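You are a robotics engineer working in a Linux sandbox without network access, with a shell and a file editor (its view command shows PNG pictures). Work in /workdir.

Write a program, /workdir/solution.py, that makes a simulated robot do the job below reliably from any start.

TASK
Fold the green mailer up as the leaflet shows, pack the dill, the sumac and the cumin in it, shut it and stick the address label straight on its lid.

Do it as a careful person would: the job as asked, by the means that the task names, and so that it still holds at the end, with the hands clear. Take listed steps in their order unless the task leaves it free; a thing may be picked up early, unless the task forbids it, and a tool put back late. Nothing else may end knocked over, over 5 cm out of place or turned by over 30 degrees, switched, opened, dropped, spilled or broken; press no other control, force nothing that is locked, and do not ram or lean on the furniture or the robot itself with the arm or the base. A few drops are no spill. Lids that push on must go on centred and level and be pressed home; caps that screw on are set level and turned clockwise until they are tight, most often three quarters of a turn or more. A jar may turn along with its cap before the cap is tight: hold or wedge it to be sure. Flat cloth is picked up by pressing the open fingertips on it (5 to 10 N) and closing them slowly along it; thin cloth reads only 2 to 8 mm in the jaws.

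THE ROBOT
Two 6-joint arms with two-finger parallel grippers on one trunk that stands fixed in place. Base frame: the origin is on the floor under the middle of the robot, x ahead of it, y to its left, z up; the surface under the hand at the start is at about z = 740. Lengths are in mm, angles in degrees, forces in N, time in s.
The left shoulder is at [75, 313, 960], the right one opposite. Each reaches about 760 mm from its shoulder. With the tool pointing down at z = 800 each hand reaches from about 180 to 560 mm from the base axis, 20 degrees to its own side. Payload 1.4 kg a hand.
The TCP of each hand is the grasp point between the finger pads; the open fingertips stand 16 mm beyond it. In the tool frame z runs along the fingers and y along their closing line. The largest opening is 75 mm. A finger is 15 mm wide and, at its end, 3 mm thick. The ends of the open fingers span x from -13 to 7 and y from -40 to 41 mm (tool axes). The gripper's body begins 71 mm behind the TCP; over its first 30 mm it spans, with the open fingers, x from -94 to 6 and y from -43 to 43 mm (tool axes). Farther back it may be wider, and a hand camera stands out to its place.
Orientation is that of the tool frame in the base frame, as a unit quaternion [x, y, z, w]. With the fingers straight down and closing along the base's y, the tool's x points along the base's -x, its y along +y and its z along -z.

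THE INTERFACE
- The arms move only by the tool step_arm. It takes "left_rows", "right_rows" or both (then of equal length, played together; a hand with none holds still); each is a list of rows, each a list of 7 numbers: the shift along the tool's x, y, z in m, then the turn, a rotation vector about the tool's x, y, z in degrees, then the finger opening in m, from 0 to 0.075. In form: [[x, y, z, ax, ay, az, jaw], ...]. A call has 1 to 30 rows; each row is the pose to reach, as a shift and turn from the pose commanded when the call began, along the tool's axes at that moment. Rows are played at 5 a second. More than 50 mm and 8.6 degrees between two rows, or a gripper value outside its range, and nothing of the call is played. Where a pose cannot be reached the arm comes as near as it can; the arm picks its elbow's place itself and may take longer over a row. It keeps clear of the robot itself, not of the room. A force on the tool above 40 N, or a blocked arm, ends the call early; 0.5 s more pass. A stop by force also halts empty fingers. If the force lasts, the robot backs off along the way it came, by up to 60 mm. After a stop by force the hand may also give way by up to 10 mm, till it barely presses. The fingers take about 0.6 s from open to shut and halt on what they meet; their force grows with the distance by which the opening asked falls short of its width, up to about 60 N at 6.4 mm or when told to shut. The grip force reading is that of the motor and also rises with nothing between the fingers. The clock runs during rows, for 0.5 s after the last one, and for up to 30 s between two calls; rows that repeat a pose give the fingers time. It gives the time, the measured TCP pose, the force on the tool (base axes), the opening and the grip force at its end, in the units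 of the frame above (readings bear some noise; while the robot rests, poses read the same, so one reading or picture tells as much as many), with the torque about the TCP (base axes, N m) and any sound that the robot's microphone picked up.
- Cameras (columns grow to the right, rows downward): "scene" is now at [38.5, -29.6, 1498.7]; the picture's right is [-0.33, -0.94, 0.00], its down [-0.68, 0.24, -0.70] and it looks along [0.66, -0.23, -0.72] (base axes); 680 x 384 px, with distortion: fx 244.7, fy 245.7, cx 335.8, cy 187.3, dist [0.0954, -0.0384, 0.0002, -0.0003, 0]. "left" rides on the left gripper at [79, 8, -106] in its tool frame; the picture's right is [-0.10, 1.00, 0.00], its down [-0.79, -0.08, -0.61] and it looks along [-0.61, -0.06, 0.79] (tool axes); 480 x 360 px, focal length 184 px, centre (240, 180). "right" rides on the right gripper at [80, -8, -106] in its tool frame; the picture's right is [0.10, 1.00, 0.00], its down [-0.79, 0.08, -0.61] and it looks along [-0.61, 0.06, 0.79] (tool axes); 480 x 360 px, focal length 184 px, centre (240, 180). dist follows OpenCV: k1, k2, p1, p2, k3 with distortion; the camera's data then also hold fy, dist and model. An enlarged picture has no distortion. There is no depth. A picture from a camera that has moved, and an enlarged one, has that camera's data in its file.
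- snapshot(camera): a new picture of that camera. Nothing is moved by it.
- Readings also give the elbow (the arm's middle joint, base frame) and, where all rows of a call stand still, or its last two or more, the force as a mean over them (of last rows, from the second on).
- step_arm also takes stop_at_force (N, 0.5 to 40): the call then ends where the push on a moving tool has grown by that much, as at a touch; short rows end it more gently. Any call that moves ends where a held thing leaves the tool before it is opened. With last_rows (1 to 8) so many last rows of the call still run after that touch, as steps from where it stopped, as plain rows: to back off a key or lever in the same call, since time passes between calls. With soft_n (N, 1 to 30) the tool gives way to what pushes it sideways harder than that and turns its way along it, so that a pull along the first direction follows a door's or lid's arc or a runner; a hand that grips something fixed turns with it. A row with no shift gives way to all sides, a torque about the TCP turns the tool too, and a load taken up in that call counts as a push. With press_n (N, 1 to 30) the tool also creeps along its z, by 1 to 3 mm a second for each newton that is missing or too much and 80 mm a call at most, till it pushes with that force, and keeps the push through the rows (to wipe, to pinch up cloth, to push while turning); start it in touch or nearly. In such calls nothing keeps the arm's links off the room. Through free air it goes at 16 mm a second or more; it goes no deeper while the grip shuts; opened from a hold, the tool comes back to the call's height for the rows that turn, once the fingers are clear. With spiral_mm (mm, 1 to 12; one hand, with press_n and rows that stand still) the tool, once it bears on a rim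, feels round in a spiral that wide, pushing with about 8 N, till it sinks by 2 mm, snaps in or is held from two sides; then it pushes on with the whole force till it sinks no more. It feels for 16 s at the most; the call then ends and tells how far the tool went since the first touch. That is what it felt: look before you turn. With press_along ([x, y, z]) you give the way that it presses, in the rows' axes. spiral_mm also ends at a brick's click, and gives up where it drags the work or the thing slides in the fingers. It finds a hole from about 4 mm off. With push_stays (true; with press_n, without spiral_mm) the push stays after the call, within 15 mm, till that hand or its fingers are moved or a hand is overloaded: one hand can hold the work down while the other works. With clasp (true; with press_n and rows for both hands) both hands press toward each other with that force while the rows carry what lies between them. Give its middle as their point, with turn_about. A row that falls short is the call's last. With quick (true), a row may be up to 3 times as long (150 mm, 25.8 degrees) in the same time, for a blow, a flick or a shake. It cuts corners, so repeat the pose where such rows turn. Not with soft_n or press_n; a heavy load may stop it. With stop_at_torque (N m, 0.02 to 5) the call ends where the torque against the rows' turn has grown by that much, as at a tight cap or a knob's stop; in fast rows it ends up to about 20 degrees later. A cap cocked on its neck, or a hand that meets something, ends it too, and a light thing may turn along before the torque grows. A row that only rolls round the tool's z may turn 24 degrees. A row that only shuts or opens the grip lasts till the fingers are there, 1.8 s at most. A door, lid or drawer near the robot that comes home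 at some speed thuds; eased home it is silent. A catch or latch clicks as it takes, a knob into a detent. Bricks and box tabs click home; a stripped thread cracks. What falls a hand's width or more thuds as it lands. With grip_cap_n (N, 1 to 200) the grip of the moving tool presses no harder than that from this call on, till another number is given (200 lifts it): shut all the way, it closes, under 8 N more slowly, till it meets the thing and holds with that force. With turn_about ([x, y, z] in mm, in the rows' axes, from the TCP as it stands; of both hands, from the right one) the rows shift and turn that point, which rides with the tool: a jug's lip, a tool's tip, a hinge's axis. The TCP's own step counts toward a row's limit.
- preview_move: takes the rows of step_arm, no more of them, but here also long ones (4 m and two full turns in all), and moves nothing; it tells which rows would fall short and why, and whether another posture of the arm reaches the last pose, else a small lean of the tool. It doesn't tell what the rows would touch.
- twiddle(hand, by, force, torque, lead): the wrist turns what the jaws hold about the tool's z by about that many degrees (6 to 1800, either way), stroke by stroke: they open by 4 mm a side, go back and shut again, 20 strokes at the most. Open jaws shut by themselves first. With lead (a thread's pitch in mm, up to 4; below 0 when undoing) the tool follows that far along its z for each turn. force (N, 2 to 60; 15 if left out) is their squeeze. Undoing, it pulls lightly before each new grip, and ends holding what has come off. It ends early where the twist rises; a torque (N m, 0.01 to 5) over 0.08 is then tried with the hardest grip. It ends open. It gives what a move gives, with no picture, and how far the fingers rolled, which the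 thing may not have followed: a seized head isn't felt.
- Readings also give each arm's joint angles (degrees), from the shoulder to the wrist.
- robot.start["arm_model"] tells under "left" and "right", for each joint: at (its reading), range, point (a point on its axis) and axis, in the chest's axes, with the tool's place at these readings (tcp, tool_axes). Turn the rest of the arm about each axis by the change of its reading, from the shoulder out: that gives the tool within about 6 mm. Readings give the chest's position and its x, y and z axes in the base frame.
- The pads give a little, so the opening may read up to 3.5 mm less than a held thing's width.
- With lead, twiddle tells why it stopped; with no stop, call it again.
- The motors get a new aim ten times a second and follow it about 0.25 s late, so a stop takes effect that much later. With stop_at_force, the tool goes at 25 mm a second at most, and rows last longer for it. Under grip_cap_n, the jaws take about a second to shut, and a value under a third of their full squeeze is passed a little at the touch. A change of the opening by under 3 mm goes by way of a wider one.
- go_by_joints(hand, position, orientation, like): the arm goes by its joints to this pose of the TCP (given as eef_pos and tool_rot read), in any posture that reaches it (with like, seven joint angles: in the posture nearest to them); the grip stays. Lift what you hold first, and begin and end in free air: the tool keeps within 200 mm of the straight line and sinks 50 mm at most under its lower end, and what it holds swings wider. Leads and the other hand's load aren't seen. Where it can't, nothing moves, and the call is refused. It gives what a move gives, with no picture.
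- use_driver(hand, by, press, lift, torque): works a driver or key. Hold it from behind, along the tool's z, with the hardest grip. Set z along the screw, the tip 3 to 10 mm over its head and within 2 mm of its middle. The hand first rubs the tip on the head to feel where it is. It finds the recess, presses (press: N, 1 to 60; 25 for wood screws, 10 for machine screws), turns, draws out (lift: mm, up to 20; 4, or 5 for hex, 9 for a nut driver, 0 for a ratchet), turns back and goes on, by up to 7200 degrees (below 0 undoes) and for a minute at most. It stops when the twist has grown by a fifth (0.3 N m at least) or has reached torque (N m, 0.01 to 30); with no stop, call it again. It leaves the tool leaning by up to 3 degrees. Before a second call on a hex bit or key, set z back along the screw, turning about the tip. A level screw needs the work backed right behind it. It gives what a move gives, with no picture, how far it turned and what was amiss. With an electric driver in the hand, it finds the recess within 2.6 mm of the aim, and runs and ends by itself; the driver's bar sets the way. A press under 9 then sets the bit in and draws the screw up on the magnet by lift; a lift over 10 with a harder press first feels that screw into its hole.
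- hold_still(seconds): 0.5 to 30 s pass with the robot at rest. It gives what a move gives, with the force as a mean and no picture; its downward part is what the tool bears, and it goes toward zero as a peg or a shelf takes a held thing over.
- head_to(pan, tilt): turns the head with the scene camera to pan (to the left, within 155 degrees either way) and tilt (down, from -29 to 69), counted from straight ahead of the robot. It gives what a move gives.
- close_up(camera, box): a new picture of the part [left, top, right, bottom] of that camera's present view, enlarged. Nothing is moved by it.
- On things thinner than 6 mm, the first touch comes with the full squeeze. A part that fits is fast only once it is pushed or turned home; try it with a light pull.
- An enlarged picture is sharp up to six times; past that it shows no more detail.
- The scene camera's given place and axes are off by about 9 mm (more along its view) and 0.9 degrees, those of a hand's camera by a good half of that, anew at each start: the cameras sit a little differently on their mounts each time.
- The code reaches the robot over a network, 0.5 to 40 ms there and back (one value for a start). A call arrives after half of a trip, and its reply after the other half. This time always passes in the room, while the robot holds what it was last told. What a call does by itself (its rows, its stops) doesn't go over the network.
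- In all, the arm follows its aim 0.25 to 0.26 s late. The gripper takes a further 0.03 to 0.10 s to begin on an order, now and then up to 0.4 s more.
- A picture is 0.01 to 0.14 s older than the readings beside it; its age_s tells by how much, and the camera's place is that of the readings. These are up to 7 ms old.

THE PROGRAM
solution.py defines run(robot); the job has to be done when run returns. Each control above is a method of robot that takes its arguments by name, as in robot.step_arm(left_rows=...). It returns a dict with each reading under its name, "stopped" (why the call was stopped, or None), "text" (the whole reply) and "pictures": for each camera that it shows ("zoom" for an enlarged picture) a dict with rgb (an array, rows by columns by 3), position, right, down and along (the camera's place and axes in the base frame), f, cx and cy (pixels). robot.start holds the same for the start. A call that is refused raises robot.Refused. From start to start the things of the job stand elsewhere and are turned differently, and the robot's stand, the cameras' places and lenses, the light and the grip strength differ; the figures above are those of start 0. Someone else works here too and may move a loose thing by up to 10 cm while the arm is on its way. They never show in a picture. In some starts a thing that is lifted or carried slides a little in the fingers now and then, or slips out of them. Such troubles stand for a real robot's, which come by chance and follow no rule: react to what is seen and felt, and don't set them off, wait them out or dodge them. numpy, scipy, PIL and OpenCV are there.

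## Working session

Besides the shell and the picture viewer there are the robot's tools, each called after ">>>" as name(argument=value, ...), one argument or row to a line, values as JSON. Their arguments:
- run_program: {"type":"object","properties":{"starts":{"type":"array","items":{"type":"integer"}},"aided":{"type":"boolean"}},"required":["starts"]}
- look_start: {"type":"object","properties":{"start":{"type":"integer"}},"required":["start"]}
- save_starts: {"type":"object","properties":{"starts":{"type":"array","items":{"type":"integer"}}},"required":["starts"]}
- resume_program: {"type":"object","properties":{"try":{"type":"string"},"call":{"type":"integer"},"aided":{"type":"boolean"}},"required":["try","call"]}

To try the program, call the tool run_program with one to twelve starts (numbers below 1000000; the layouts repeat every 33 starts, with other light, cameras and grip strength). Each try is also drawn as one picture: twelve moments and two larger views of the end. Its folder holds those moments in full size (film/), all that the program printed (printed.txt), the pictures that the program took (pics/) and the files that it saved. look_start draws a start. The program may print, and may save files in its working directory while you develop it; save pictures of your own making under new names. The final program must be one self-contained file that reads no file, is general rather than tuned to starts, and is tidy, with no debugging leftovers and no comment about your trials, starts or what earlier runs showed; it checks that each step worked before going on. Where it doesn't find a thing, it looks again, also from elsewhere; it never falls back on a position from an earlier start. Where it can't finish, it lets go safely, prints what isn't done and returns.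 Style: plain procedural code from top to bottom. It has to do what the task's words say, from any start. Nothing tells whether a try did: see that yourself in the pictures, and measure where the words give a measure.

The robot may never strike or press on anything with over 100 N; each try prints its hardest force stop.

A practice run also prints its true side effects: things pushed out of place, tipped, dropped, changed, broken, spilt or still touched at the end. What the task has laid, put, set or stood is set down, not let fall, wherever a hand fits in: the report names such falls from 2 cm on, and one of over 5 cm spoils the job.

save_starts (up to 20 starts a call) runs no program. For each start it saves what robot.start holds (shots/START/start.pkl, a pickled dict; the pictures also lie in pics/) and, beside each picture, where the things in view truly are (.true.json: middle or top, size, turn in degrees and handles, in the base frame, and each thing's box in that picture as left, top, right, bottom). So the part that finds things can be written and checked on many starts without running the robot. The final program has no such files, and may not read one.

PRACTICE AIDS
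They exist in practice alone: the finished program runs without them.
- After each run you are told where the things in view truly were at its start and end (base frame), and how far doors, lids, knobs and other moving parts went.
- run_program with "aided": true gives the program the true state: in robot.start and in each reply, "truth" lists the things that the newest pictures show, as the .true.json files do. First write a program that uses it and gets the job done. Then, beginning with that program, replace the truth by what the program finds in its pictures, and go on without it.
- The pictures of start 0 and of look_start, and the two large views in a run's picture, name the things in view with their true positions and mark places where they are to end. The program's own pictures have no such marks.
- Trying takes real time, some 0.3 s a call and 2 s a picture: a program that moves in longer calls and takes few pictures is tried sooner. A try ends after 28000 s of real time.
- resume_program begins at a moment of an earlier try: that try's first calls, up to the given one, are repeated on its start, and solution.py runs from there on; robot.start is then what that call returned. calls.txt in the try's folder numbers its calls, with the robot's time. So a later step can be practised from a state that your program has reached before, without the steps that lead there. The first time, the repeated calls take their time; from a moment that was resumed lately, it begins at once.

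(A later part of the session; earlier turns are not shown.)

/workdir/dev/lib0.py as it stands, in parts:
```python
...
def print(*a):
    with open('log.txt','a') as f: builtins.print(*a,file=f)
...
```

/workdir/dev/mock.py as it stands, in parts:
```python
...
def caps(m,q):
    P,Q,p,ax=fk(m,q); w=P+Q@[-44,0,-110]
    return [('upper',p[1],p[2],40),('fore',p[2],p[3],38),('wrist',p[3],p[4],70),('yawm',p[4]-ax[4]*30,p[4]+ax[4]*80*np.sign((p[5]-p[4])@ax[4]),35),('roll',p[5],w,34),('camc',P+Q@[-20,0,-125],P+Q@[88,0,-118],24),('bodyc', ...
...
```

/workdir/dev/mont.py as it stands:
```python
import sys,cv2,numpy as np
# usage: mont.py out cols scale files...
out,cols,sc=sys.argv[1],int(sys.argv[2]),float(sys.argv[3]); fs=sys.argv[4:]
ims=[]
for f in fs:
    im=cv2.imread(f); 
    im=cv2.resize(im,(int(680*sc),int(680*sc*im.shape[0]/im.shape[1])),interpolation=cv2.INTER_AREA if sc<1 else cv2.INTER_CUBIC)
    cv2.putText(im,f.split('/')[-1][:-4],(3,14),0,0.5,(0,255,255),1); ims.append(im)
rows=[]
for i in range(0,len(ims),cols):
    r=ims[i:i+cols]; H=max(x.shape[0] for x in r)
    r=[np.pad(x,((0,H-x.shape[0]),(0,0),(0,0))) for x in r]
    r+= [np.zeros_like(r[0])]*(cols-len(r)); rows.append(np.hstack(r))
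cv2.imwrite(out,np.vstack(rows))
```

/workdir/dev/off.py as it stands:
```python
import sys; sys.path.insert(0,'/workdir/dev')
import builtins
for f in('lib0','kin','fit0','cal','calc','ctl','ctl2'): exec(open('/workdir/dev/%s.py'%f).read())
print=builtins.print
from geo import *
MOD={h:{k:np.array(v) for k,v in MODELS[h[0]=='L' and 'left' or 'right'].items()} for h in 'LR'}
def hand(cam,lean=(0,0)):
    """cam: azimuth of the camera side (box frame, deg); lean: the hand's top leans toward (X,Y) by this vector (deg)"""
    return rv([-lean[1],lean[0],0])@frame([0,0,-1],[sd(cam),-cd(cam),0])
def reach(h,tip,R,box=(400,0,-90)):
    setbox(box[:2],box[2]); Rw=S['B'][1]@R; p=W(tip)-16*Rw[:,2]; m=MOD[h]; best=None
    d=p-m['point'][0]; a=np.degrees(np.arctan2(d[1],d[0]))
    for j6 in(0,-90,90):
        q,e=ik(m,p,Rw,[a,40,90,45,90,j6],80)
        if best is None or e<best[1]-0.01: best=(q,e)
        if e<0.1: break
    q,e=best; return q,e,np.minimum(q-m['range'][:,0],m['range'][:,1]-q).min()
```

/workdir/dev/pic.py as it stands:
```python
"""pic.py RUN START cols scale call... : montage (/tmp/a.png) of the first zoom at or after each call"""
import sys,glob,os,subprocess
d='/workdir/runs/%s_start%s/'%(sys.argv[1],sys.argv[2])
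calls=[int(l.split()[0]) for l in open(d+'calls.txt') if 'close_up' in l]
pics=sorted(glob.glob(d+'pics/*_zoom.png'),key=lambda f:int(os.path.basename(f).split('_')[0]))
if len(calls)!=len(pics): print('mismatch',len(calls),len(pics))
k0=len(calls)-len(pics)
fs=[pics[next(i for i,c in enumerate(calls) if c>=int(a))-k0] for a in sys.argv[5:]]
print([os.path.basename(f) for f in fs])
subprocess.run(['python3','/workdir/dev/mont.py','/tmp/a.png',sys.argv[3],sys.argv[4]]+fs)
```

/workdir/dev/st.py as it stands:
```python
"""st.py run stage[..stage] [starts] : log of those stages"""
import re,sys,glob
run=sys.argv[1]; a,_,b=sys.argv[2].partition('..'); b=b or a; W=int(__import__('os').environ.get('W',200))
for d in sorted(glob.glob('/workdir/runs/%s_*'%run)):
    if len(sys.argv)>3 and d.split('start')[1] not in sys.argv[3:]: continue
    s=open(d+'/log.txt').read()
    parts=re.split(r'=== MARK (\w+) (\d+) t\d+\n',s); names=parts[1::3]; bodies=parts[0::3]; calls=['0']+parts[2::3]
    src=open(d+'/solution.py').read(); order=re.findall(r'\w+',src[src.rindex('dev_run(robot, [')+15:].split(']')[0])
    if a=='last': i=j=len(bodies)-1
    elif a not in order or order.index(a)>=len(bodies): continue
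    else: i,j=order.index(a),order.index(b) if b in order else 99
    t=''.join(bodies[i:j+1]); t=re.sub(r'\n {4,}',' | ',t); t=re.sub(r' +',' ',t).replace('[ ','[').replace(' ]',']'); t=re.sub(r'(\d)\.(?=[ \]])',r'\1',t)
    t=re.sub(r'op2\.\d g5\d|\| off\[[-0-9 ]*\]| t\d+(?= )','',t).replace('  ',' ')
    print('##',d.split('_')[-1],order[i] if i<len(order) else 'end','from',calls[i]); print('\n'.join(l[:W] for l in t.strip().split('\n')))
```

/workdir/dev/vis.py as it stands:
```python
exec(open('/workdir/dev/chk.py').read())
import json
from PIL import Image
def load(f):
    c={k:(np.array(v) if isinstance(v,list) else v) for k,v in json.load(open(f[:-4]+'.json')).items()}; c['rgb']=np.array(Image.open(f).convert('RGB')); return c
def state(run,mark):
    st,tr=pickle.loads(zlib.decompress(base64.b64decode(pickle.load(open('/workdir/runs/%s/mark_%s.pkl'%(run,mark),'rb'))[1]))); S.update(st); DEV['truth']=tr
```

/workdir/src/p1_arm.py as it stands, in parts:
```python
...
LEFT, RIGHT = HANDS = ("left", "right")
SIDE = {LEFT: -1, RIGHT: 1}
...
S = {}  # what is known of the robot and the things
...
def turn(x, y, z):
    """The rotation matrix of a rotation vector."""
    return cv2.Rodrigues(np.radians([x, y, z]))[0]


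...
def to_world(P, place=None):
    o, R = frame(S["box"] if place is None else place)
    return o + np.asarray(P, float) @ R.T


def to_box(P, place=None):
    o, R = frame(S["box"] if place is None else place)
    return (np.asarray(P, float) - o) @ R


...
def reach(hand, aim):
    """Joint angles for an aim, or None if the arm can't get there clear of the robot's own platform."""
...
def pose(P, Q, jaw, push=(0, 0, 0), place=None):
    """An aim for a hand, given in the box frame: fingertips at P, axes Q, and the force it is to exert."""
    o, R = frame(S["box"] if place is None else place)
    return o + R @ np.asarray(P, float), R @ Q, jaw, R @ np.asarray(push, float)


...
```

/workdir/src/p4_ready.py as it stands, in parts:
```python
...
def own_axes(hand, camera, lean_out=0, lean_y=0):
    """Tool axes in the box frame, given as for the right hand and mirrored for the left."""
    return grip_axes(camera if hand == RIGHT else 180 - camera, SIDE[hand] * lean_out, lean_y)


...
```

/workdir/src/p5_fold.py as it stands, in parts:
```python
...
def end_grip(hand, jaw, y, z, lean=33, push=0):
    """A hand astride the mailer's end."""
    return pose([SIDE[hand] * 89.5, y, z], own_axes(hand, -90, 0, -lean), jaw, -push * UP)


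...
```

```bash
cd /workdir; grep -n "def caps" -A12 dev/*.py | cut -c1-240 | head -30; grep -n "wrist" dev/mock.py | cut -c1-260; sed -n 20,48p src/p4_ready.py; grep -l "meet the other arm" runs/*/log.txt | head -20; grep -h "meet the other arm" runs/0[3-6]*/log.txt | cut -c1-170 | head -20
```

```text
dev/chk.py:18:def caps(h,q):
dev/chk.py-19-    P,Q,p,ax=true_chain(h,q); w=P+Q@[-44,0,-110]; s=np.sign((p[5]-p[4])@ax[4]) or 1
dev/chk.py-20-    return [('fore',p[2],p[3],38),('wrist',p[3],p[4],45),('yawm',p[4]-ax[4]*30,p[4]+ax[4]*80*s,35),('roll',p[5],w,34),('camc',P+Q@[-20,0,-125],P+Q@[88,0,-118],24),('bodyc',P+Q@[-70,0,-90],P+Q@[-20,0,-90],40)]
dev/chk.py-21-def segpts(a,b): return a+np.linspace(0,1,10)[:,None]*(b-a)
dev/chk.py-22-def cardpts(A):
dev/chk.py-23-    out={}
dev/chk.py-24-    for k,(p,R) in geo.panel_poses(A).items():
dev/chk.py-25-        V=geo.BP[k][::2]; out[k]=p+np.vstack([segpts(a,b) for a in V for b in V])@R.T
dev/chk.py-26-    return out
dev/chk.py-27-def check(fold,lim=18,show=None,**aims):
dev/chk.py-28-    A={SHORT.get(k,k):v for k,v in fold.items()}; B=frame(S['box'])[1]
dev/chk.py-29-    H={h[0].upper():(to_box(a[0]),B.T@a[1],a[2]) for h,a in aims.items()}
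dev/chk.py-30-    D=geo.dists(A,H,lim); seen={}
--
dev/mock.py:7:def caps(m,q):
dev/mock.py-8-    P,Q,p,ax=fk(m,q); w=P+Q@[-44,0,-110]
dev/mock.py-9-    return [('upper',p[1],p[2],40),('fore',p[2],p[3],38),('wrist',p[3],p[4],70),('yawm',p[4]-ax[4]*30,p[4]+ax[4]*80*np.sign((p[5]-p[4])@ax[4]),35),('roll',p[5],w,34),('camc',P+Q@[-20,0,-125],P+Q@[88,0,-118],24),('bodyc',P+Q@[-
dev/mock.py-10-def armgap(ml,ql,mr,qr):
dev/mock.py-11-    return min((segd(a[1],a[2],b[1],b[2])-a[3]-b[3],a[0],b[0]) for a in caps(ml,ql) for b in caps(mr,qr))
dev/mock.py-12-def bodygap(m,q):
dev/mock.py-13-    out=[]
dev/mock.py-14-    for n,a,b,r in caps(m,q)[1:]:
dev/mock.py-15-        P=a+np.linspace(0,1,8)[:,None]*(b-a); out.append((np.linalg.norm(np.maximum(np.c_[P[:,0]-160,np.abs(P[:,1])-440,P[:,2]-880],0),axis=1).min()-r,n))
dev/mock.py-16-    return min(out)
dev/mock.py-17-class Mock:
dev/mock.py-18-    class Refused(Exception): pass
dev/mock.py-19-    def __init__(s,st):
9:    return [('upper',p[1],p[2],40),('fore',p[2],p[3],38),('wrist',p[3],p[4],70),('yawm',p[4]-ax[4]*30,p[4]+ax[4]*80*np.sign((p[5]-p[4])@ax[4]),35),('roll',p[5],w,34),('camc',P+Q@[-20,0,-125],P+Q@[88,0,-118],24),('bodyc',P+Q@[-70,0,-90],P+Q@[-20,0,-90],40)]
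45:                if g[0]<(-8 if g[1]=='wrist' else 10): w(h+'b',g[0],'%s body %.0f %s row %d'%(h,*g,i))
47:            if g[0]<(-15 if g[1]==g[2]=='wrist' else 5): w('a',g[0],'arms %.0f %s %s row %d'%(*g,i))
def aside(hand):
    """Another place to wait, which frees the head's view of what the parked hand hides."""
    return (np.array([290, -SIDE[hand] * 130, 1000.0]), *parked(hand)[1:])


def is_parked(hand):
    return np.linalg.norm(S["aim"][hand][0] - parked(hand)[0]) < 10


def settle(hand):
    """Sends the arm by its joints to its aim, so that the commanded pose is known exactly."""
    p, R = command(hand, S["aim"][hand])
    S["reply"] = ask("go_by_joints", hand=hand, position=p.tolist(), orientation=Rotation.from_matrix(R).as_quat().tolist())
    S["sent"][hand] = p, R


def wake_up(robot):
    start = robot.start
    S.clear()
    S.update(robot=robot, reply=start, clicks=0, carrying=False, box=np.array([400, 0, -90.0]), fold=dict.fromkeys(NAMES, 0),
             rolled=set(), locked=set(), packed=set(), label="feeder", model={}, cal={}, mount={}, sent={}, aim={}, q={}, lead={}, bias={})
    for hand in HANDS:
        S["model"][hand] = arm_model(start, hand)
        S["cal"][hand] = USUAL
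        (p, R), cam = reading(hand), start["pictures"][hand]
        S["mount"][hand] = R.T @ (cam["position"] - p), R.T @ axes_of(cam)
        take_over(hand, 75)


runs/022_start27/log.txt
runs/029_start19/log.txt
runs/033_start9/log.txt
runs/058_start12/log.txt
runs/059_start12/log.txt
runs/060_start3/log.txt
runs/063_start33/log.txt
  #108 TEXT left hand out of reach, approached as far as the arm can: row 25 (row 25: the arm would meet the other arm; short by 12.0 mm and 3.0 degrees)
  #109 TEXT left hand out of reach, approached as far as the arm can: row 1 (row 1: the arm would meet the other arm; short by 12.0 mm and 4.0 degrees)
  #110 TEXT left hand out of reach, approached as far as the arm can: row 1 (row 1: the arm would meet the other arm; short by 12.0 mm and 4.0 degrees)
  #111 TEXT right hand out of reach, approached as far as the arm can: row 1 (row 1: the arm would meet the other arm; short by 15.0 mm and 7.0 degrees)
  #112 TEXT right hand out of reach, approached as far as the arm can: row 1 (row 1: the arm would meet the other arm; short by 7.0 mm and 4.0 degrees)
  #114 TEXT right hand out of reach, approached as far as the arm can: row 1 (row 1: the arm would meet the other arm; short by 6.0 mm and 4.0 degrees)
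  #117 TEXT right hand out of reach, approached as far as the arm can: row 1 (row 1: the arm would meet the other arm; short by 15.0 mm and 4.0 degrees)
  #118 TEXT right hand out of reach, approached as far as the arm can: row 1 (row 1: the arm would meet the other arm; short by 17.0 mm and 0.0 degrees)
  #119 TEXT right hand out of reach, approached as far as the arm can: row 1 (row 1: the arm would meet the other arm; short by 37.0 mm and 6.0 degrees)
  #120 TEXT right hand out of reach, approached as far as the arm can: row 1 (row 1: the arm would meet the other arm; short by 7.0 mm and 3.0 degrees)
  #122 TEXT right hand out of reach, approached as far as the arm can: row 1 (row 1: the arm would meet the other arm; short by 7.0 mm and 3.0 degrees)
  #125 TEXT right hand out of reach, approached as far as the arm can: row 1 (row 1: the arm would meet the other arm; short by 17.0 mm and 5.0 degrees)
  #126 TEXT right hand out of reach, approached as far as the arm can: row 1 (row 1: the arm would meet the other arm; short by 16.0 mm and 0.0 degrees)
  #128 TEXT left hand out of reach, approached as far as the arm can: row 1 (row 1: the arm would meet the other arm; short by 25.0 mm and 4.0 degrees)
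  #129 TEXT right hand out of reach, approached as far as the arm can: row 1 (row 1: the arm would meet the other arm; short by 37.0 mm and 7.0 degrees)
  #130 TEXT right hand out of reach, approached as far as the arm can: row 1 (row 1: the arm would meet the other arm; short by 12.0 mm and 3.0 degrees)
  #131 TEXT right hand out of reach, approached as far as the arm can: row 1 (row 1: the arm would meet the other arm; short by 31.0 mm and 6.0 degrees)
  #132 TEXT left hand out of reach, approached as far as the arm can: row 1 (row 1: the arm would meet the other arm; short by 4.0 mm and 6.0 degrees)
  #133 TEXT left hand out of reach, approached as far as the arm can: row 1 (row 1: the arm would meet the other arm; short by 8.0 mm and 6.0 degrees)
  #135 TEXT left hand out of reach, approached as far as the arm can: row 1 (row 1: the arm would meet the other arm; short by 37.0 mm and 6.0 degrees)
```

```bash
cd /workdir; grep -h -B2 -A1 "meet the other arm" runs/0{58,59,60}*/log.txt | cut -c1-190 | head -24; cat > /tmp/t1.py <<'E'
exec(open('/workdir/dev/vis.py').read())
state('063_start33','right_ears')
def segd(a,b,c,d):
    P=a+np.linspace(0,1,15)[:,None]*(b-a); Q=c+np.linspace(0,1,15)[:,None]*(d-c)
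    return np.linalg.norm(P[:,None]-Q,axis=2).min()
def gap(aL,aR):
    qL,qR=reach(LEFT,aL),reach(RIGHT,aR)
    if qL is None or qR is None: return None
    g=sorted((round(segd(a[1],a[2],b[1],b[2])-a[3]-b[3]),a[0],b[0]) for a in caps(LEFT,qL) for b in caps(RIGHT,qR))
    return g[0]
def work(h,ly,y,lo=0): return pose([SIDE[h]*89.5,y,8],own_axes(h,-90,lo,-ly),9)
def hold(h,t,y,z):
    a=end_grip(h,0,y,z); tilt=turn(*to_world([0,-t*SIDE[h],0])-to_world([0,0,0])); return (a[0],tilt@a[1],0,a[3])
for box in ([393,14,-88],[396,16,-86],[380,15,-90],[380,120,-90],[380,-30,-90],[440,0,-90],[380,15,-94]):
    S['box']=np.array(box,float)
    print(box,[gap(work(LEFT,ly,y),hold(RIGHT,t,3,6)) for ly,y,t in((24,-12,3),(33,-5,3),(33,-5,0))],[gap(hold(LEFT,t,-4,14),work(RIGHT,ly,y))[0] for ly,y,t in((24,-12,3),(33,-5,3),(33,-5,0))])
E
python3 /tmp/t1.py
```

```text
      z4 tilt5
=== MARK roll_right 304 t364
  #311 TEXT left hand out of reach, approached as far as the arm can: row 3 (row 3: the arm would meet the other arm; short by 6.0 mm and 0.0 degrees)
TROUBLE a move was stopped
--
      off[2 0 0]
=== MARK roll_right 317 t378
  #320 TEXT left hand out of reach, approached as far as the arm can: row 11 (row 11: the arm would meet the other arm; short by 8.0 mm and 0.0 degrees)
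TROUBLE a move was stopped
--
  #319 TEXT the left forearm leant on something, up to 9 N
  #322 TEXT the left forearm leant on something, up to 9 N
  #323 TEXT left hand out of reach, approached as far as the arm can: row 1 (row 1: the arm would meet the other arm; short by 21.0 mm and 0.0 degrees)
  #323 TEXT the left forearm leant on something, up to 6 N
[393, 14, -88] [(29, 'wrist', 'yawm'), (33, 'wrist', 'yawm'), (44, 'wrist', 'yawm')] [36, 31, 41]
[396, 16, -86] [(30, 'wrist', 'yawm'), (35, 'wrist', 'yawm'), (46, 'wrist', 'wrist')] [37, 33, 42]
[380, 15, -90] [(26, 'wrist', 'yawm'), (29, 'wrist', 'yawm'), (40, 'wrist', 'yawm')] [34, 27, 37]
[380, 120, -90] [(27, 'wrist', 'yawm'), (28, 'wrist', 'yawm'), (38, 'wrist', 'yawm')] [31, 26, 37]
[380, -30, -90] [(28, 'wrist', 'yawm'), (33, 'wrist', 'yawm'), (44, 'wrist', 'wrist')] [36, 31, 41]
[440, 0, -90] [(35, 'wrist', 'yawm'), (39, 'wrist', 'yawm'), (49, 'wrist', 'yawm')] [41, 37, 47]
[380, 15, -94] [(23, 'wrist', 'yawm'), (26, 'wrist', 'yawm'), (37, 'wrist', 'yawm')] [30, 24, 34]
```

```bash
cd /workdir; W=200 python3 dev/st.py 063 crease_front..crease_back 40; W=150 python3 dev/st.py 063 right_wing 35 36 51| head -70
```

```text
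## start40 crease_front from 123
#128 pinned L[-37 15 1] e[-2 -1 -4] F[-1 -1 18] R[31 -95 18] e[1 -3 -2] F[0 1 1]
#130 creased L[-37 16 1] e[-2 0 -4] F[-1 0 17] R[31 -21 28] e[1 -4 -2] F[1 -7 7] | rfe=-4 fw=136 lfe=-4
#134 let L[-188 -6 114] e[-2 -2 -1] F[0 4 -1] R[151 -52 129] e[2 -3 0] F[-1 1 -2] | rfe=-1 fw=78 lfe=-1
#138 held L[-51 183 73] e[1 0 -1] F[0 2 0] R[179 22 1] e[3 6 -2] F[-5 -11 26] r[2 -2 0] op19.5 g0
#140 peak L[-53 -77 91] e[-1 -1 -4] F[-1 0 1] R[179 22 1] e[3 6 -2] F[-4 -8 27] r[2 -2 0] op19.5 g0 | bw=68 lid=3 box[260 -51 -50] off[49 -105 41] 
#145 let L[-143 196 110] e[4 0 0] F[4 2 -1] R[141 -52 111] e[3 -4 1] F[1 4 -1] op20.0 g0 | bw=51
TROUBLE #145 crease_back the back crease stands at only 51 degrees
UNREACH left [-164.6 181.6 123.8] [7.1 -33.3 173 -23.8 75.1 52.2] 40.1
TROUBLE #153 crease_back a pose is out of the left arm's reach | lid=1
UNREACH left [-164.6 181.9 123.3] [7 -33 173 -24.2 75 52.2] 40.6
TROUBLE #157 crease_back a pose is out of the left arm's reach
## start35 right_wing from 393
#401 hold L[-26 -47 32] e[-1 2 -1] F[3 1 4] r[3 -2 1] | box[409 16 -89]
#404 behind L[-29 -48 31] e[2 -2 -2] F[4 1 9] r[2 -3 0] R[113 83 100] e[0 -1 -1] F[1 -4 1] op41.2 g0 | box[396 108 -91]
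#405 bend 12 3.0 [0 0 0] L[-29 -50 31] e[2 -3 -2] F[1 -1 12] r[2 -3 -1] R[115 46 105] e[2 -1 -4] F[0 7 -2] op40.7 g0 | fw=90 rwg=16 off[0 -3 -1] z2 ti
#407 bend 24 2.9 [0 0 0] L[-29 -50 31] e[2 -3 -2] F[1 1 12] r[2 -3 -2] R[113 37 106] e[0 0 -3] F[0 6 -2] op40.7 g0 | rwg=32 box[393 108 -93] off[0 -4 
#409 bend 46 2.8 [0 0 0] L[-29 -50 31] e[2 -3 -2] F[2 0 12] r[2 -3 -2] R[111 25 106] e[0 -5 -2] F[1 5 -1] op40.8 g0 | rwg=50 off[0 -4 -2] z2 tilt2 z2 
#411 bend 64 1.8 [0 0 0] L[-29 -50 31] e[2 -3 -2] F[1 0 11] r[2 -3 -1] R[101 21 106] e[0 -3 -1] F[2 3 0] op40.8 g0 | rwg=67 off[0 -4 -2] z2 tilt2 z2 t
#413 bend 78 1.6 [0 0 0] L[-29 -50 31] e[2 -3 -2] F[1 0 11] r[2 -3 -1] R[94 23 103] e[0 -2 -1] F[2 -1 2] op40.8 g0 | fw=88 rwg=78 off[0 -4 -2] 
#415 wing L[-29 -50 31] e[2 -3 -2] F[2 1 11] r[2 -3 -1] R[85 31 95] e[0 -2 0] F[2 0 2] op41.1 g0 | rwg=92 off[0 -3 -1] 
#417 wing L[-29 -50 31] e[2 -3 -2] F[1 1 10] r[2 -3 -1] R[70 31 92] e[0 -1 -1] F[3 1 1] op31.0 g0 | rwg=122 off[0 -3 -1] 
#419 wing L[-29 -50 31] e[1 -3 -2] F[1 1 9] r[2 -3 -1] R[55 36 91] e[-1 -1 -1] F[4 -5 1] op19.1 g0 | rwg=151 off[-1 -3 -1]  | look#427 184/21 right wi
#427 let L[-113 -53 107] e[-4 -6 -6] F[-1 -1 -2] op39.5 g0 R[182 -19 114] e[2 -3 -1] F[0 0 -1] op40.3 g0 | rwg=86
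TROUBLE #428 right_wing the right wing crease stands at only 0 degrees
UNREACH left [-226.7 -105.7 237.7] [-17.5 -4.7 105.9 86 65.8 -105.7] 3.2
#443 hold L[-27 -47 32] e[-1 1 -1] F[1 0 4] | fw=89 box[396 109 -92]
#444 behind L[-26 -47 32] e[-1 1 -1] F[0 -1 4] R[106 38 99] e[0 1 1] F[1 -3 1] op41.4 g0
#445 bend 82 3.0 [0 0 0] L[-26 -47 32] e[-1 1 -1] F[0 0 4] R[89 36 101] e[-3 1 3] F[2 -3 1] op41.4 g0
#447 wing L[-26 -47 32] e[-1 1 -1] F[0 -1 4] R[84 34 97] e[-1 0 1] F[1 -1 1] op41.4 g0 | rwg=95
#449 wing L[-26 -47 32] e[-1 1 -1] F[-1 0 4] R[70 32 93] e[0 -1 0] F[1 0 2] op30.4 g0 | rwg=121
#451 wing L[-26 -47 32] e[-1 1 -1] F[-1 -1 4] R[55 37 92] e[0 0 0] F[4 -5 2] op17.3 g1 | rwg=154 | rwg=152
#459 let L[-106 -52 113] e[-1 -4 0] F[1 0 -2] op39.6 g0 R[182 -23 114] e[2 -4 -1] F[-1 2 -2] op39.9 g0 | rwg=89
## start36 right_wing from 377
#384 hold L[-27 -47 32] e[-2 0 -1] F[1 1 4] | lid=-1
#390 behind L[-29 -47 32] e[-3 -5 -1] F[2 2 8] R[114 84 100] e[0 1 0] F[-3 5 -2] op40.6 g0 | fw=90 box[395 127 -91]
#391 bend 26 3.0 [0 0 0] L[-29 -47 32] e[-3 -5 -1] F[1 2 8] R[117 36 93] e[5 -9 -6] F[0 6 -2] op40.7 g0 | rwg=43
#393 bend 48 1.5 [0 0 0] L[-29 -47 32] e[-3 -5 -1] F[2 1 7] R[107 25 98] e[0 -5 -1] F[-2 3 -1] op41.0 g0 | rwg=29
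#395 bend 68 0.5 [0 0 0] L[-29 -47 32] e[-3 -5 -1] F[2 0 8] R[97 25 98] e[0 -1 0] F[1 1 3] op41.0 g0
#397 bend 76 0.2 [0 0 0] L[-29 -47 32] e[-3 -5 -1] F[1 2 7] R[92 27 97] e[1 0 0] F[1 -2 2] op41.0 g0
#399 wing L[-29 -47 32] e[-3 -5 -1] F[2 1 8] R[84 32 98] e[0 -1 2] F[1 0 2] op41.0 g0
#401 wing L[-29 -47 32] e[-3 -5 -1] F[2 0 8] R[71 31 93] e[1 -1 0] F[1 0 2] op31.0 g0
#403 wing L[-29 -47 32] e[-3 -5 -1] F[1 2 7] R[57 35 92] e[1 -1 0] F[3 -3 3] op20.0 g0 | rwg=25 lid=0
#411 let L[-106 -47 112] e[-1 -4 -1] F[0 0 -2] op39.6 g0 R[185 -23 111] e[4 -4 -4] F[0 1 -1] op39.6 g0 | tuck=58
TROUBLE #412 right_wing the right wing crease stands at only 28 degrees
UNREACH left [-193 -80.4 245] [-17.2 4.7 95 86 61.3 -107.2] 15.2
UNREACH left [-205.7 -80.4 243.8] [-17.8 4.2 95.4 86 62.9 -105.2] 4.9
#427 hold L[-28 -46 32] e[-2 0 -1] F[1 3 5] | lid=-1
#430 behind L[-28 -46 32] e[-2 0 -1] F[1 1 5] R[118 62 100] e[0 1 0] F[-1 4 0] op41.5 g0
#431 bend 44 3.0 [0 0 0] L[-28 -46 32] e[-2 0 -1] F[1 2 4] R[111 33 95] e[3 -8 -5] F[-2 6 -2] op41.4 g0 | rwg=51
#433 bend 62 2.0 [0 0 0] L[-28 -46 32] e[-2 0 -1] F[1 2 4] R[100 28 97] e[2 -5 -3] F[1 6 -1] op41.5 g0 | rwg=68
#435 bend 74 1.8 [0 0 0] L[-28 -46 32] e[-2 0 -1] F[1 1 5] R[93 30 97] e[2 -4 -1] F[3 0 2] op41.5 g0 | rwg=80
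#437 wing L[-28 -46 32] e[-2 0 -1] F[2 1 4] R[85 30 96] e[1 -4 -1] F[3 -1 1] op41.5 g1 | rwg=91
#439 wing L[-28 -46 32] e[-2 0 -1] F[0 1 6] R[71 31 93] e[2 -2 0] F[2 1 2] op30.7 g0 | rwg=116
#441 wing L[-28 -46 32] e[-2 0 -1] F[1 1 6] R[58 35 90] e[2 -2 -2] F[3 -3 2] op19.2 g1 | rwg=148
#449 let L[-107 -50 113] e[-2 -5 0] F[0 1 -2] op39.7 g0 R[185 -26 114] e[4 -5 -1] F[-1 3 0] op39.8 g0 | rwg=84
## start51 right_wing from 367
#372 hold L[-26 -47 32] e[0 2 -1] F[-3 -3 10] | fw=90 box[408 11 -90] off[0 -2 0]
#373 behind L[-26 -47 32] e[0 2 -1] F[-1 -3 9] R[113 82 101] e[-1 -1 0] F[0 0 2] op41.1 g0 
#374 bend 30 3.0 [0 0 0] L[-26 -47 32] e[0 2 -1] F[-2 -3 10] R[113 45 96] e[-1 -10 -3] F[1 5 -1] r[-2 0 0] op41.1 g0 | rwg=38 off[0 -2 0] 
#376 bend 48 1.1 [0 0 0] L[-26 -47 32] e[0 2 -1] F[-2 -3 12] R[107 38 96] e[-1 0 -2] F[2 5 -2] op41.1 g0 | rwg=52 off[0 -2 0] 
#378 bend 68 0.6 [0 0 0] L[-26 -47 32] e[0 2 -1] F[-1 -1 10] R[99 35 95] e[1 0 -3] F[1 2 0] op41.1 g0 | rwg=66 off[0 -2 0] 
#380 bend 76 0.3 [0 0 0] L[-26 -47 32] e[0 2 -1] F[-1 -1 11] R[95 35 93] e[2 0 -3] F[2 -4 1] op41.1 g0 | rwg=72 off[0 -2 0] 
#382 wing L[-26 -47 32] e[0 2 -1] F[-1 -1 10] R[86 34 94] e[1 1 -2] F[2 0 2] op41.1 g0 | rwg=89 off[0 -2 0] 
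#384 wing L[-26 -47 32] e[0 2 -1] F[-2 0 11] R[70 32 92] e[1 1 -1] F[3 -1 2] op30.5 g0 | rwg=119 off[0 -2 0] 
#386 wing L[-26 -47 32] e[0 2 -1] F[-1 -2 11] R[57 36 90] e[1 0 -2] F[3 -4 1] op19.4 g1 | rwg=149 lid=0 off[0 -2 0] 
#394 let L[-106 -51 112] e[-1 -1 -1] F[1 4 0] op39.8 g0 R[179 -17 115] e[-1 2 0] F[1 2 0] op39.9 g0 | rwg=85 off[0 -3 0]
```

```bash
cd /workdir; python3 dev/pic.py 063 40 2 1 134 140 145 146; python3 - <<'E'
exec(open('/workdir/dev/vis.py').read())
state('063_start40','crease_front')
print(S['box'],S['feeder'],S['board'],S['edge'])
print('feeder corners',to_box(to_world(np.array([(x,y,0) for x in(-60,60) for y in(-14,108)]),S['feeder'])))
print('board corners',to_box(to_world(np.array([(x,y,0) for x in(-130,130) for y in(-60,60)]),S['board'])))
E
```

```text
['160_zoom.png', '169_zoom.png', '173_zoom.png', '175_zoom.png']
[366.1  -4.2 -90.8] [ 439.9 -259.3 -125.    75. ] [ 420.5  347.5 -132.6] [251.1   0. ]
feeder corners [[196.5  99.6   0. ]
 [265.1 200.5   0. ]
 [295.8  32.1   0. ]
 [364.4 133.1   0. ]]
board corners [[-489.3   91.2    0. ]
 [-409.3  180.7    0. ]
 [-295.5  -82.1    0. ]
 [-215.5    7.4    0. ]]
```

View /tmp/a.png

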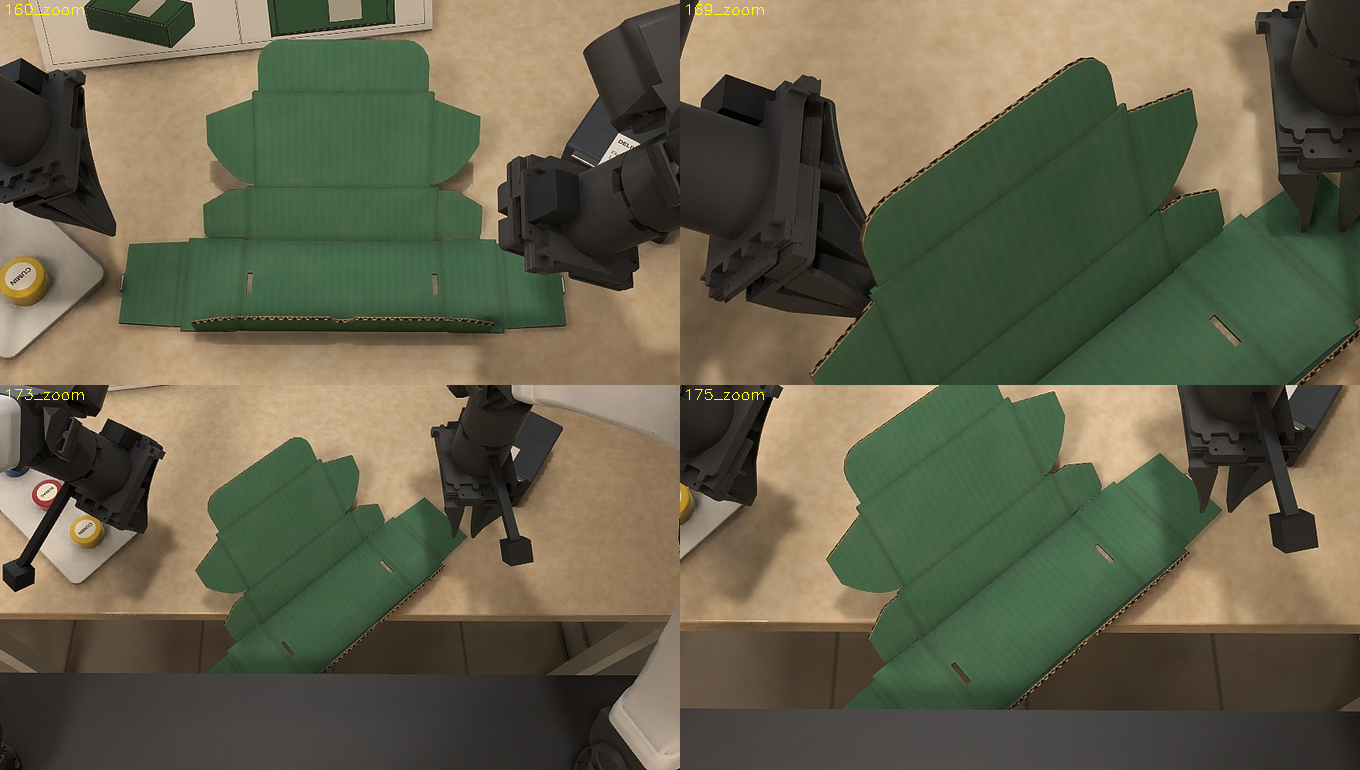

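```bash
cd /workdir; W=170 python3 dev/st.py 063 rub_label 35 36 45 51 53 60 | grep -v "^{" | head -70;  W=210 python3 dev/st.py 063 put_label_on 45 51 | tail -24
```

```text
## start35 rub_label from 577
#582 rubbed L[16 -29 69] e[-3 2 -2] F[0 0 -3] R[79 -2 52] e[5 -2 -5] F[1 1 11] | box[394 19 -85] off[0 -4 2]
#583 rubbed L[0 -29 69] e[-2 2 -1] F[0 0 -2] R[79 -3 52] e[5 -3 -5] F[2 -1 10] | box[389 19 -83] off[0 -9 4]
#584 rubbed L[34 -30 69] e[-2 1 -2] F[0 0 -3] R[79 -4 52] e[5 -4 -5] F[3 -2 10] | box[386 18 -81] off[1 -12 6]
final [17.3 0.7 0] 0.5 0.8 | label [17 1 54] yaw 0.0 tilt 3 z [52 56] 
## start36 rub_label from 577
#582 rubbed L[17 -29 70] e[-2 2 -1] F[1 2 -2] R[77 0 53] e[3 0 -5] F[1 -1 10] | box[420 18 -73]
#583 rubbed L[-1 -29 69] e[-3 2 -2] F[0 1 -2] R[77 -1 53] e[3 -1 -5] F[2 -1 11] | box[417 17 -71] off[1 -4 4]
#584 rubbed L[34 -30 69] e[-2 1 -2] F[0 0 -2] R[77 -2 53] e[3 -2 -5] F[1 -1 10] 
final [23.7 3.5 0] -0.5 0.8 | label [24 6 54] yaw 0.0 tilt 3 z [52 56] 
## start45 rub_label from 551
#556 rubbed L[16 -29 70] e[-3 2 -1] F[-1 0 -2] R[79 3 55] e[5 3 -3] F[1 -3 5] | box[389 20 -85] off[1 -8 3]
#557 rubbed L[-1 -30 70] e[-3 1 -1] F[0 0 -1] R[79 2 55] e[5 2 -2] F[1 0 4] | box[381 19 -80] off[2 -16 8]
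#558 rubbed L[33 -30 69] e[-3 1 -2] F[0 -1 -2] R[80 -6 55] e[6 -6 -3] F[2 -2 6] | box[340 4 -54] off[15 -58 34] | look#560 95/31 | look#561 155/13 lid:77/92
TROUBLE #561 rub_label the lid crease stands at only 77 degrees | look#565 170/4 lid:77/92 | look#567 168/7 lid:77/92
#570 rubbed L[19 -28 71] e[0 3 0] F[0 0 -3] R[76 0 54] e[2 0 -4] F[0 -2 11] | box[339 2 -51] off[-1 -6 2]
#571 rubbed L[0 -29 71] e[-2 2 0] F[1 0 -3] R[76 -1 53] e[2 -1 -4] F[0 -3 10] | box[333 -2 -47] off[-2 -14 6]
#572 rubbed L[36 -27 70] e[0 4 -1] F[1 -1 -2] R[76 -2 53] e[2 -2 -4] F[0 -2 10] | look#574 148/9 lid:77/92
TROUBLE #574 rub_label the lid crease stands at only 77 degrees
## start51 rub_label from 521
look#523 198/1 lid:83/92
#526 rubbed L[19 -27 69] e[0 4 -1] F[2 2 -2] R[77 -1 52] e[3 -1 -5] F[0 -3 10] | box[436 17 -73] off[0 -6 2]
#527 rubbed L[1 -28 70] e[-1 3 -1] F[0 0 -2] R[77 -2 52] e[3 -2 -5] F[1 2 13] | box[432 16 -71] off[-1 -10 4]
#528 rubbed L[34 -29 67] e[-2 2 -4] F[0 0 -2] R[77 -2 52] e[3 -2 -5] F[0 1 12] | look#530 225/3 lid:84/92
TROUBLE #530 rub_label the lid crease stands at only 84 degrees | look#534 210/1 lid:85/92 | look#536 220/4 lid:86/92
#539 rubbed L[17 -30 69] e[-2 1 -2] F[0 1 -3] R[77 1 53] e[3 1 -5] F[2 -3 10] 
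#540 rubbed L[0 -30 70] e[-2 1 -1] F[0 1 -3] R[77 0 53] e[3 0 -5] F[1 -4 9] | fw=89 box[426 13 -66] off[-1 -10 5]
#541 rubbed L[34 -29 68] e[-2 2 -2] F[-1 1 -3] R[77 -1 53] e[3 -1 -5] F[1 -3 9] | look#543 186/11 lid:87/92
final [21.3 1.5 0] -1.0 0.8 | label [21 2 54] yaw -1.0 tilt 3 z [52 56] 
## start53 rub_label from 542
#548 rubbed L[21 -21 77] e[2 10 7] F[0 0 -2] r[2 -1 3] R[78 0 53] e[4 0 -5] F[0 1 8] | box[363 12 -100] off[1 -2 0]
#549 rubbed L[4 -22 77] e[2 9 6] F[0 0 -3] r[2 -1 2] R[78 0 53] e[4 0 -5] F[1 1 8] 
#550 rubbed L[36 -21 77] e[0 10 7] F[0 -1 -3] r[2 -1 3] R[78 0 53] e[4 0 -5] F[1 1 8] 
final [17.9 2.2 0] 1.0 0.8 | label [18 2 54] yaw 1.0 tilt 3 z [52 56] 
## start60 rub_label from 525
#530 rubbed L[22 -24 77] e[3 7 6] F[2 1 -2] R[77 1 53] e[3 1 -5] F[0 -2 8]
#531 rubbed L[2 -23 76] e[0 8 5] F[1 0 -2] R[77 1 53] e[3 1 -5] F[1 -1 9]
#532 rubbed L[37 -23 77] e[1 8 6] F[1 0 -2] R[77 1 53] e[3 1 -5] F[0 -1 9]
final [17.8 2.3 0] 0.4 0.8 | label [17 3 54] yaw 0.0 tilt 3 z [52 56] 
seen [467.6 -225.5 -81.4 83.5] 1.0
seen [469.3 -226.8 -81.4 83.2] 1.0
#529 pinched R[253 42 88] e[-1 0 1] F[-1 1 2] r[2 1 0] | label [248 65 80] yaw 5.0 tilt 0 z [74 87] 
#531 peeled R[252 49 148] e[0 -3 1] F[0 3 -3] | label [249 73 131] yaw 5.0 tilt 32 z [113 150] 
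in hand [-3.7 -1.4 -1 -3.9] 0.7 | label [56 10 108] yaw 57.0 tilt 30 z [91 126] 
grip (0, 45, array([2.6, 1.4, 1])) | label [22 15 85] yaw -1.0 tilt 46 z [59 110] 
#542 laid R[22 -20 65] e[-1 2 2] F[1 0 4] r[3 2 -1] | label [21 8 62] yaw -1.0 tilt 5 z [53 70] 
#545 pinned L[18 22 58] e[-1 2 -1] F[0 0 9] R[22 -19 65] e[-1 3 2] F[2 1 2] r[3 2 -1] | label [22 8 61] yaw -1.0 tilt 3 z [53 70] 
#548 drawn L[18 22 58] e[-1 2 -1] F[0 1 7] R[25 -49 62] e[2 -2 -4] F[-4 2 -2] op6.1 g0 | label [21 5 55] yaw -1.0 tilt 3 z [53 56]
## start51 put_label_on from 479
label [470 -414 -54 75] 1.00 e[1 2]
turned [433.8 15.4 -78.6]
turned [439.9 18.3 -75.2]
turned [442.3 18.5 -74]
label [469.5 -414 -53.8 75] 180 60
seen [465.3 -420.3 -53.2 79.2] 1.0
seen [466.6 -418.7 -53.3 79.5] 1.0
#502 pinched R[435 -116 85] e[0 1 2] F[1 -3 2] | box[441 20 -74] | label [425 -92 81] yaw 20.0 tilt 0 z [75 87] 
#504 peeled R[431 -109 139] e[0 -2 -4] F[0 0 -2] | label [421 -89 121] yaw 20.0 tilt 35 z [101 141] 
in hand [-2.2 0.7 -0.2 -2.8] 0.9 | label [46 -4 103] yaw 35.0 tilt 32 z [85 122] | look#508 187/3 lid:84/91
grip (180, 60, array([2 , -0.7, 0.2])) | label [20 6 80] yaw 0.0 tilt 34 z [61 99] 
#512 laid R[21 -22 63] e[0 2 0] F[1 0 3] | label [22 4 60] yaw -1.0 tilt 5 z [54 66] 
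#515 pinned L[19 20 58] e[0 0 -1] F[-2 0 10] R[21 -22 63] e[0 2 0] F[0 1 2] | label [22 4 60] yaw 0.0 tilt 2 z [54 66] 
#518 drawn L[19 20 58] e[0 0 -1] F[-2 0 10] R[20 -48 68] e[-1 1 2] F[0 2 -3] op6.3 g0 | label [22 2 54] yaw 0.0 tilt 3 z [52 56]
```

```bash
cd /workdir; for s in 53 60; do echo "== $s"; grep -E "STOPPED|MARK| let | behind | ready | set | tin | changed | pinned | lifted " runs/063_start$s/log.txt | sed -n '/MARK right_ears/,$p' | sed -E 's/ t[0-9]+ / /; s/F\[[^]]*\]//g; s/op[0-9.]+ g[0-9]+//g; s/; the commanded.*//; s/stopped in row//; s/the held thing left the tool/HTL/; s/ +/ /g' | grep -v MARK | cut -c1-110; done
```

```text
== 53
#222 lifted L[-227 -13 55] e[1 -1 -1] R[98 0 76] e[8 -3 -3] 
 #234 STOPPED 9 (left hand): HTL
#250 changed L[-89 -5 15] e[-2 1 1] R[130 -36 92] e[0 0 1] 
#254 lifted L[-92 -11 84] e[-4 -5 -3] R[227 -14 58] e[-1 -2 2] 
 #264 STOPPED 1 (right hand): HTL
 #268 STOPPED 8 (right hand): HTL
#296 tin L[-315 329 17] e[-2 6 2] r[3 -2 3] 
#302 set L[56 11 18] e[6 7 2] r[2 -2 2] 
#313 tin L[-288 236 16] e[0 7 3] r[3 -2 2] 
#319 set L[8 9 13] e[7 5 2] r[2 -2 2] 
#342 tin L[-335 304 15] e[-1 5 1] r[2 -2 2] 
#348 set L[-44 3 15] e[2 0 1] r[2 -2 2] 
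#382 let L[-177 -24 110] e[6 -5 -5] r[2 -4 1] R[150 -53 167] e[-1 3 -4] 
#396 behind L[-28 -50 33] e[-3 -2 0] r[2 -2 2] R[114 83 100] e[0 0 0] 
#421 let L[-110 -57 109] e[-5 -9 -4] r[1 -2 2] R[184 -15 115] e[4 -5 0] 
#433 behind L[-113 85 98] e[1 1 -1] r[2 -2 2] R[25 -48 33] e[0 3 0] 
#454 let L[-178 -18 111] e[3 -4 -4] r[3 -2 2] R[106 -57 111] e[2 -5 -2] 
#462 ready R[-13 43 144] e[2 -5 -4] 
#469 let R[107 -40 151] e[2 3 0] 
#478 ready L[0 56 30] e[0 1 0] r[3 -2 2] R[6 -31 128] e[1 0 -1] 
#536 pinned L[16 28 61] e[-3 8 2] r[2 0 3] R[19 -26 64] e[0 1 1] 
== 60
#215 lifted L[-227 -15 55] e[1 -3 -1] R[96 -1 78] e[7 -4 -1] 
 #228 STOPPED 8 (left hand): HTL
#243 changed L[-90 -3 15] e[-1 2 1] R[132 -33 95] e[1 0 4] 
#247 lifted L[-94 -10 86] e[-5 -6 -1] R[224 -12 58] e[-4 0 2] 
 #262 STOPPED 9 (right hand): HTL
#292 tin L[-449 191 13] e[0 3 0] r[2 -2 1] 
#298 set L[53 7 12] e[5 4 1] r[2 -2 1] 
#310 tin L[-421 112 12] e[-1 1 -1] r[2 -1 1] 
#316 set L[3 5 10] e[3 1 -1] r[2 -2 0] 
#327 tin L[-393 32 13] e[0 3 0] 
#333 set L[-46 4 10] e[2 0 0] r[1 -2 0] 
#369 let L[-177 -23 109] e[2 -2 -6] r[2 -3 0] R[151 -44 171] e[-4 7 0] 
#383 behind L[-25 -48 32] e[2 1 -1] r[2 -2 0] R[114 82 101] e[0 -1 1] 
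#406 let L[-106 -53 109] e[-1 -6 -4] R[185 -21 116] e[3 -7 1] 
#417 behind L[-113 85 100] e[1 1 0] r[2 -2 1] R[26 -48 33] e[-2 3 0] 
#440 let L[-180 -9 110] e[1 2 -5] r[2 -2 1] R[107 -53 111] e[1 -1 -2] 
#447 ready R[-15 44 143] e[0 -4 -4] 
#454 let R[104 -42 150] e[-1 1 -2] 
#465 ready L[0 57 30] e[0 2 0] R[4 -33 129] e[-1 -1 1] 
#519 pinned L[16 25 60] e[-3 5 1] R[18 -19 64] e[-2 2 2] 
```

```bash
cd /workdir; grep -h "TEXT" runs/*/log.txt | sed -E 's/^ *#[0-9]+ TEXT //; s/[0-9.]+/N/g; s/(left|right)/H/g' | sort | uniq -c | sort -rn | cut -c1-260 | head -30
```

```text
     67 the H forearm leant on something, up to N N
     59 stopped in row N (H hand): the held thing H the tool; the commanded pose is now the measured one
     46 heard: click
     33 H hand out of reach, approached as far as the arm can: row N (row N: the arm would meet the other arm; short by N mm and N degrees)
     18 TEXT stops so far: N, the hardest at N N
     16 stopped in row N (H hand): the force on the tool passed its limit at N N (the readings are from after the stop); the commanded pose is now the measured one
     12 TEXT stopped in row N (H hand): the force on the tool passed its limit at N N (the readings are from after the stop); the commanded pose is now the measured one
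      4 the H wrist leant on something, up to N N
      4 heard: thud
      3 stopped in row N (H hand): the arm was blocked (hand on something outside); the commanded pose is now the measured one
      3 H hand out of reach, approached as far as the arm can: row N (row N: the arm would meet the robot's body; short by N mm and N degrees)
      1 stopped in row N (H hand): the arm was blocked (forearm on something outside); the commanded pose is now the measured one
      1 heard: thud, thud
      1 TEXT stopped in row N (H hand): the held thing H the tool; the commanded pose is now the measured one
      1 TEXT H hand out of reach, approached as far as the arm can: row N (row N: the arm would meet the robot's body; short by N mm and N degrees)
      1 TEXT H hand out of reach, approached as far as the arm can: row N (row N: the arm would meet the other arm; short by N mm and N degrees)
      1 H hand out of reach, approached as far as the arm can: row N (row N: joint N at its end (N is at the shoulder); short by N mm and N degrees)
```

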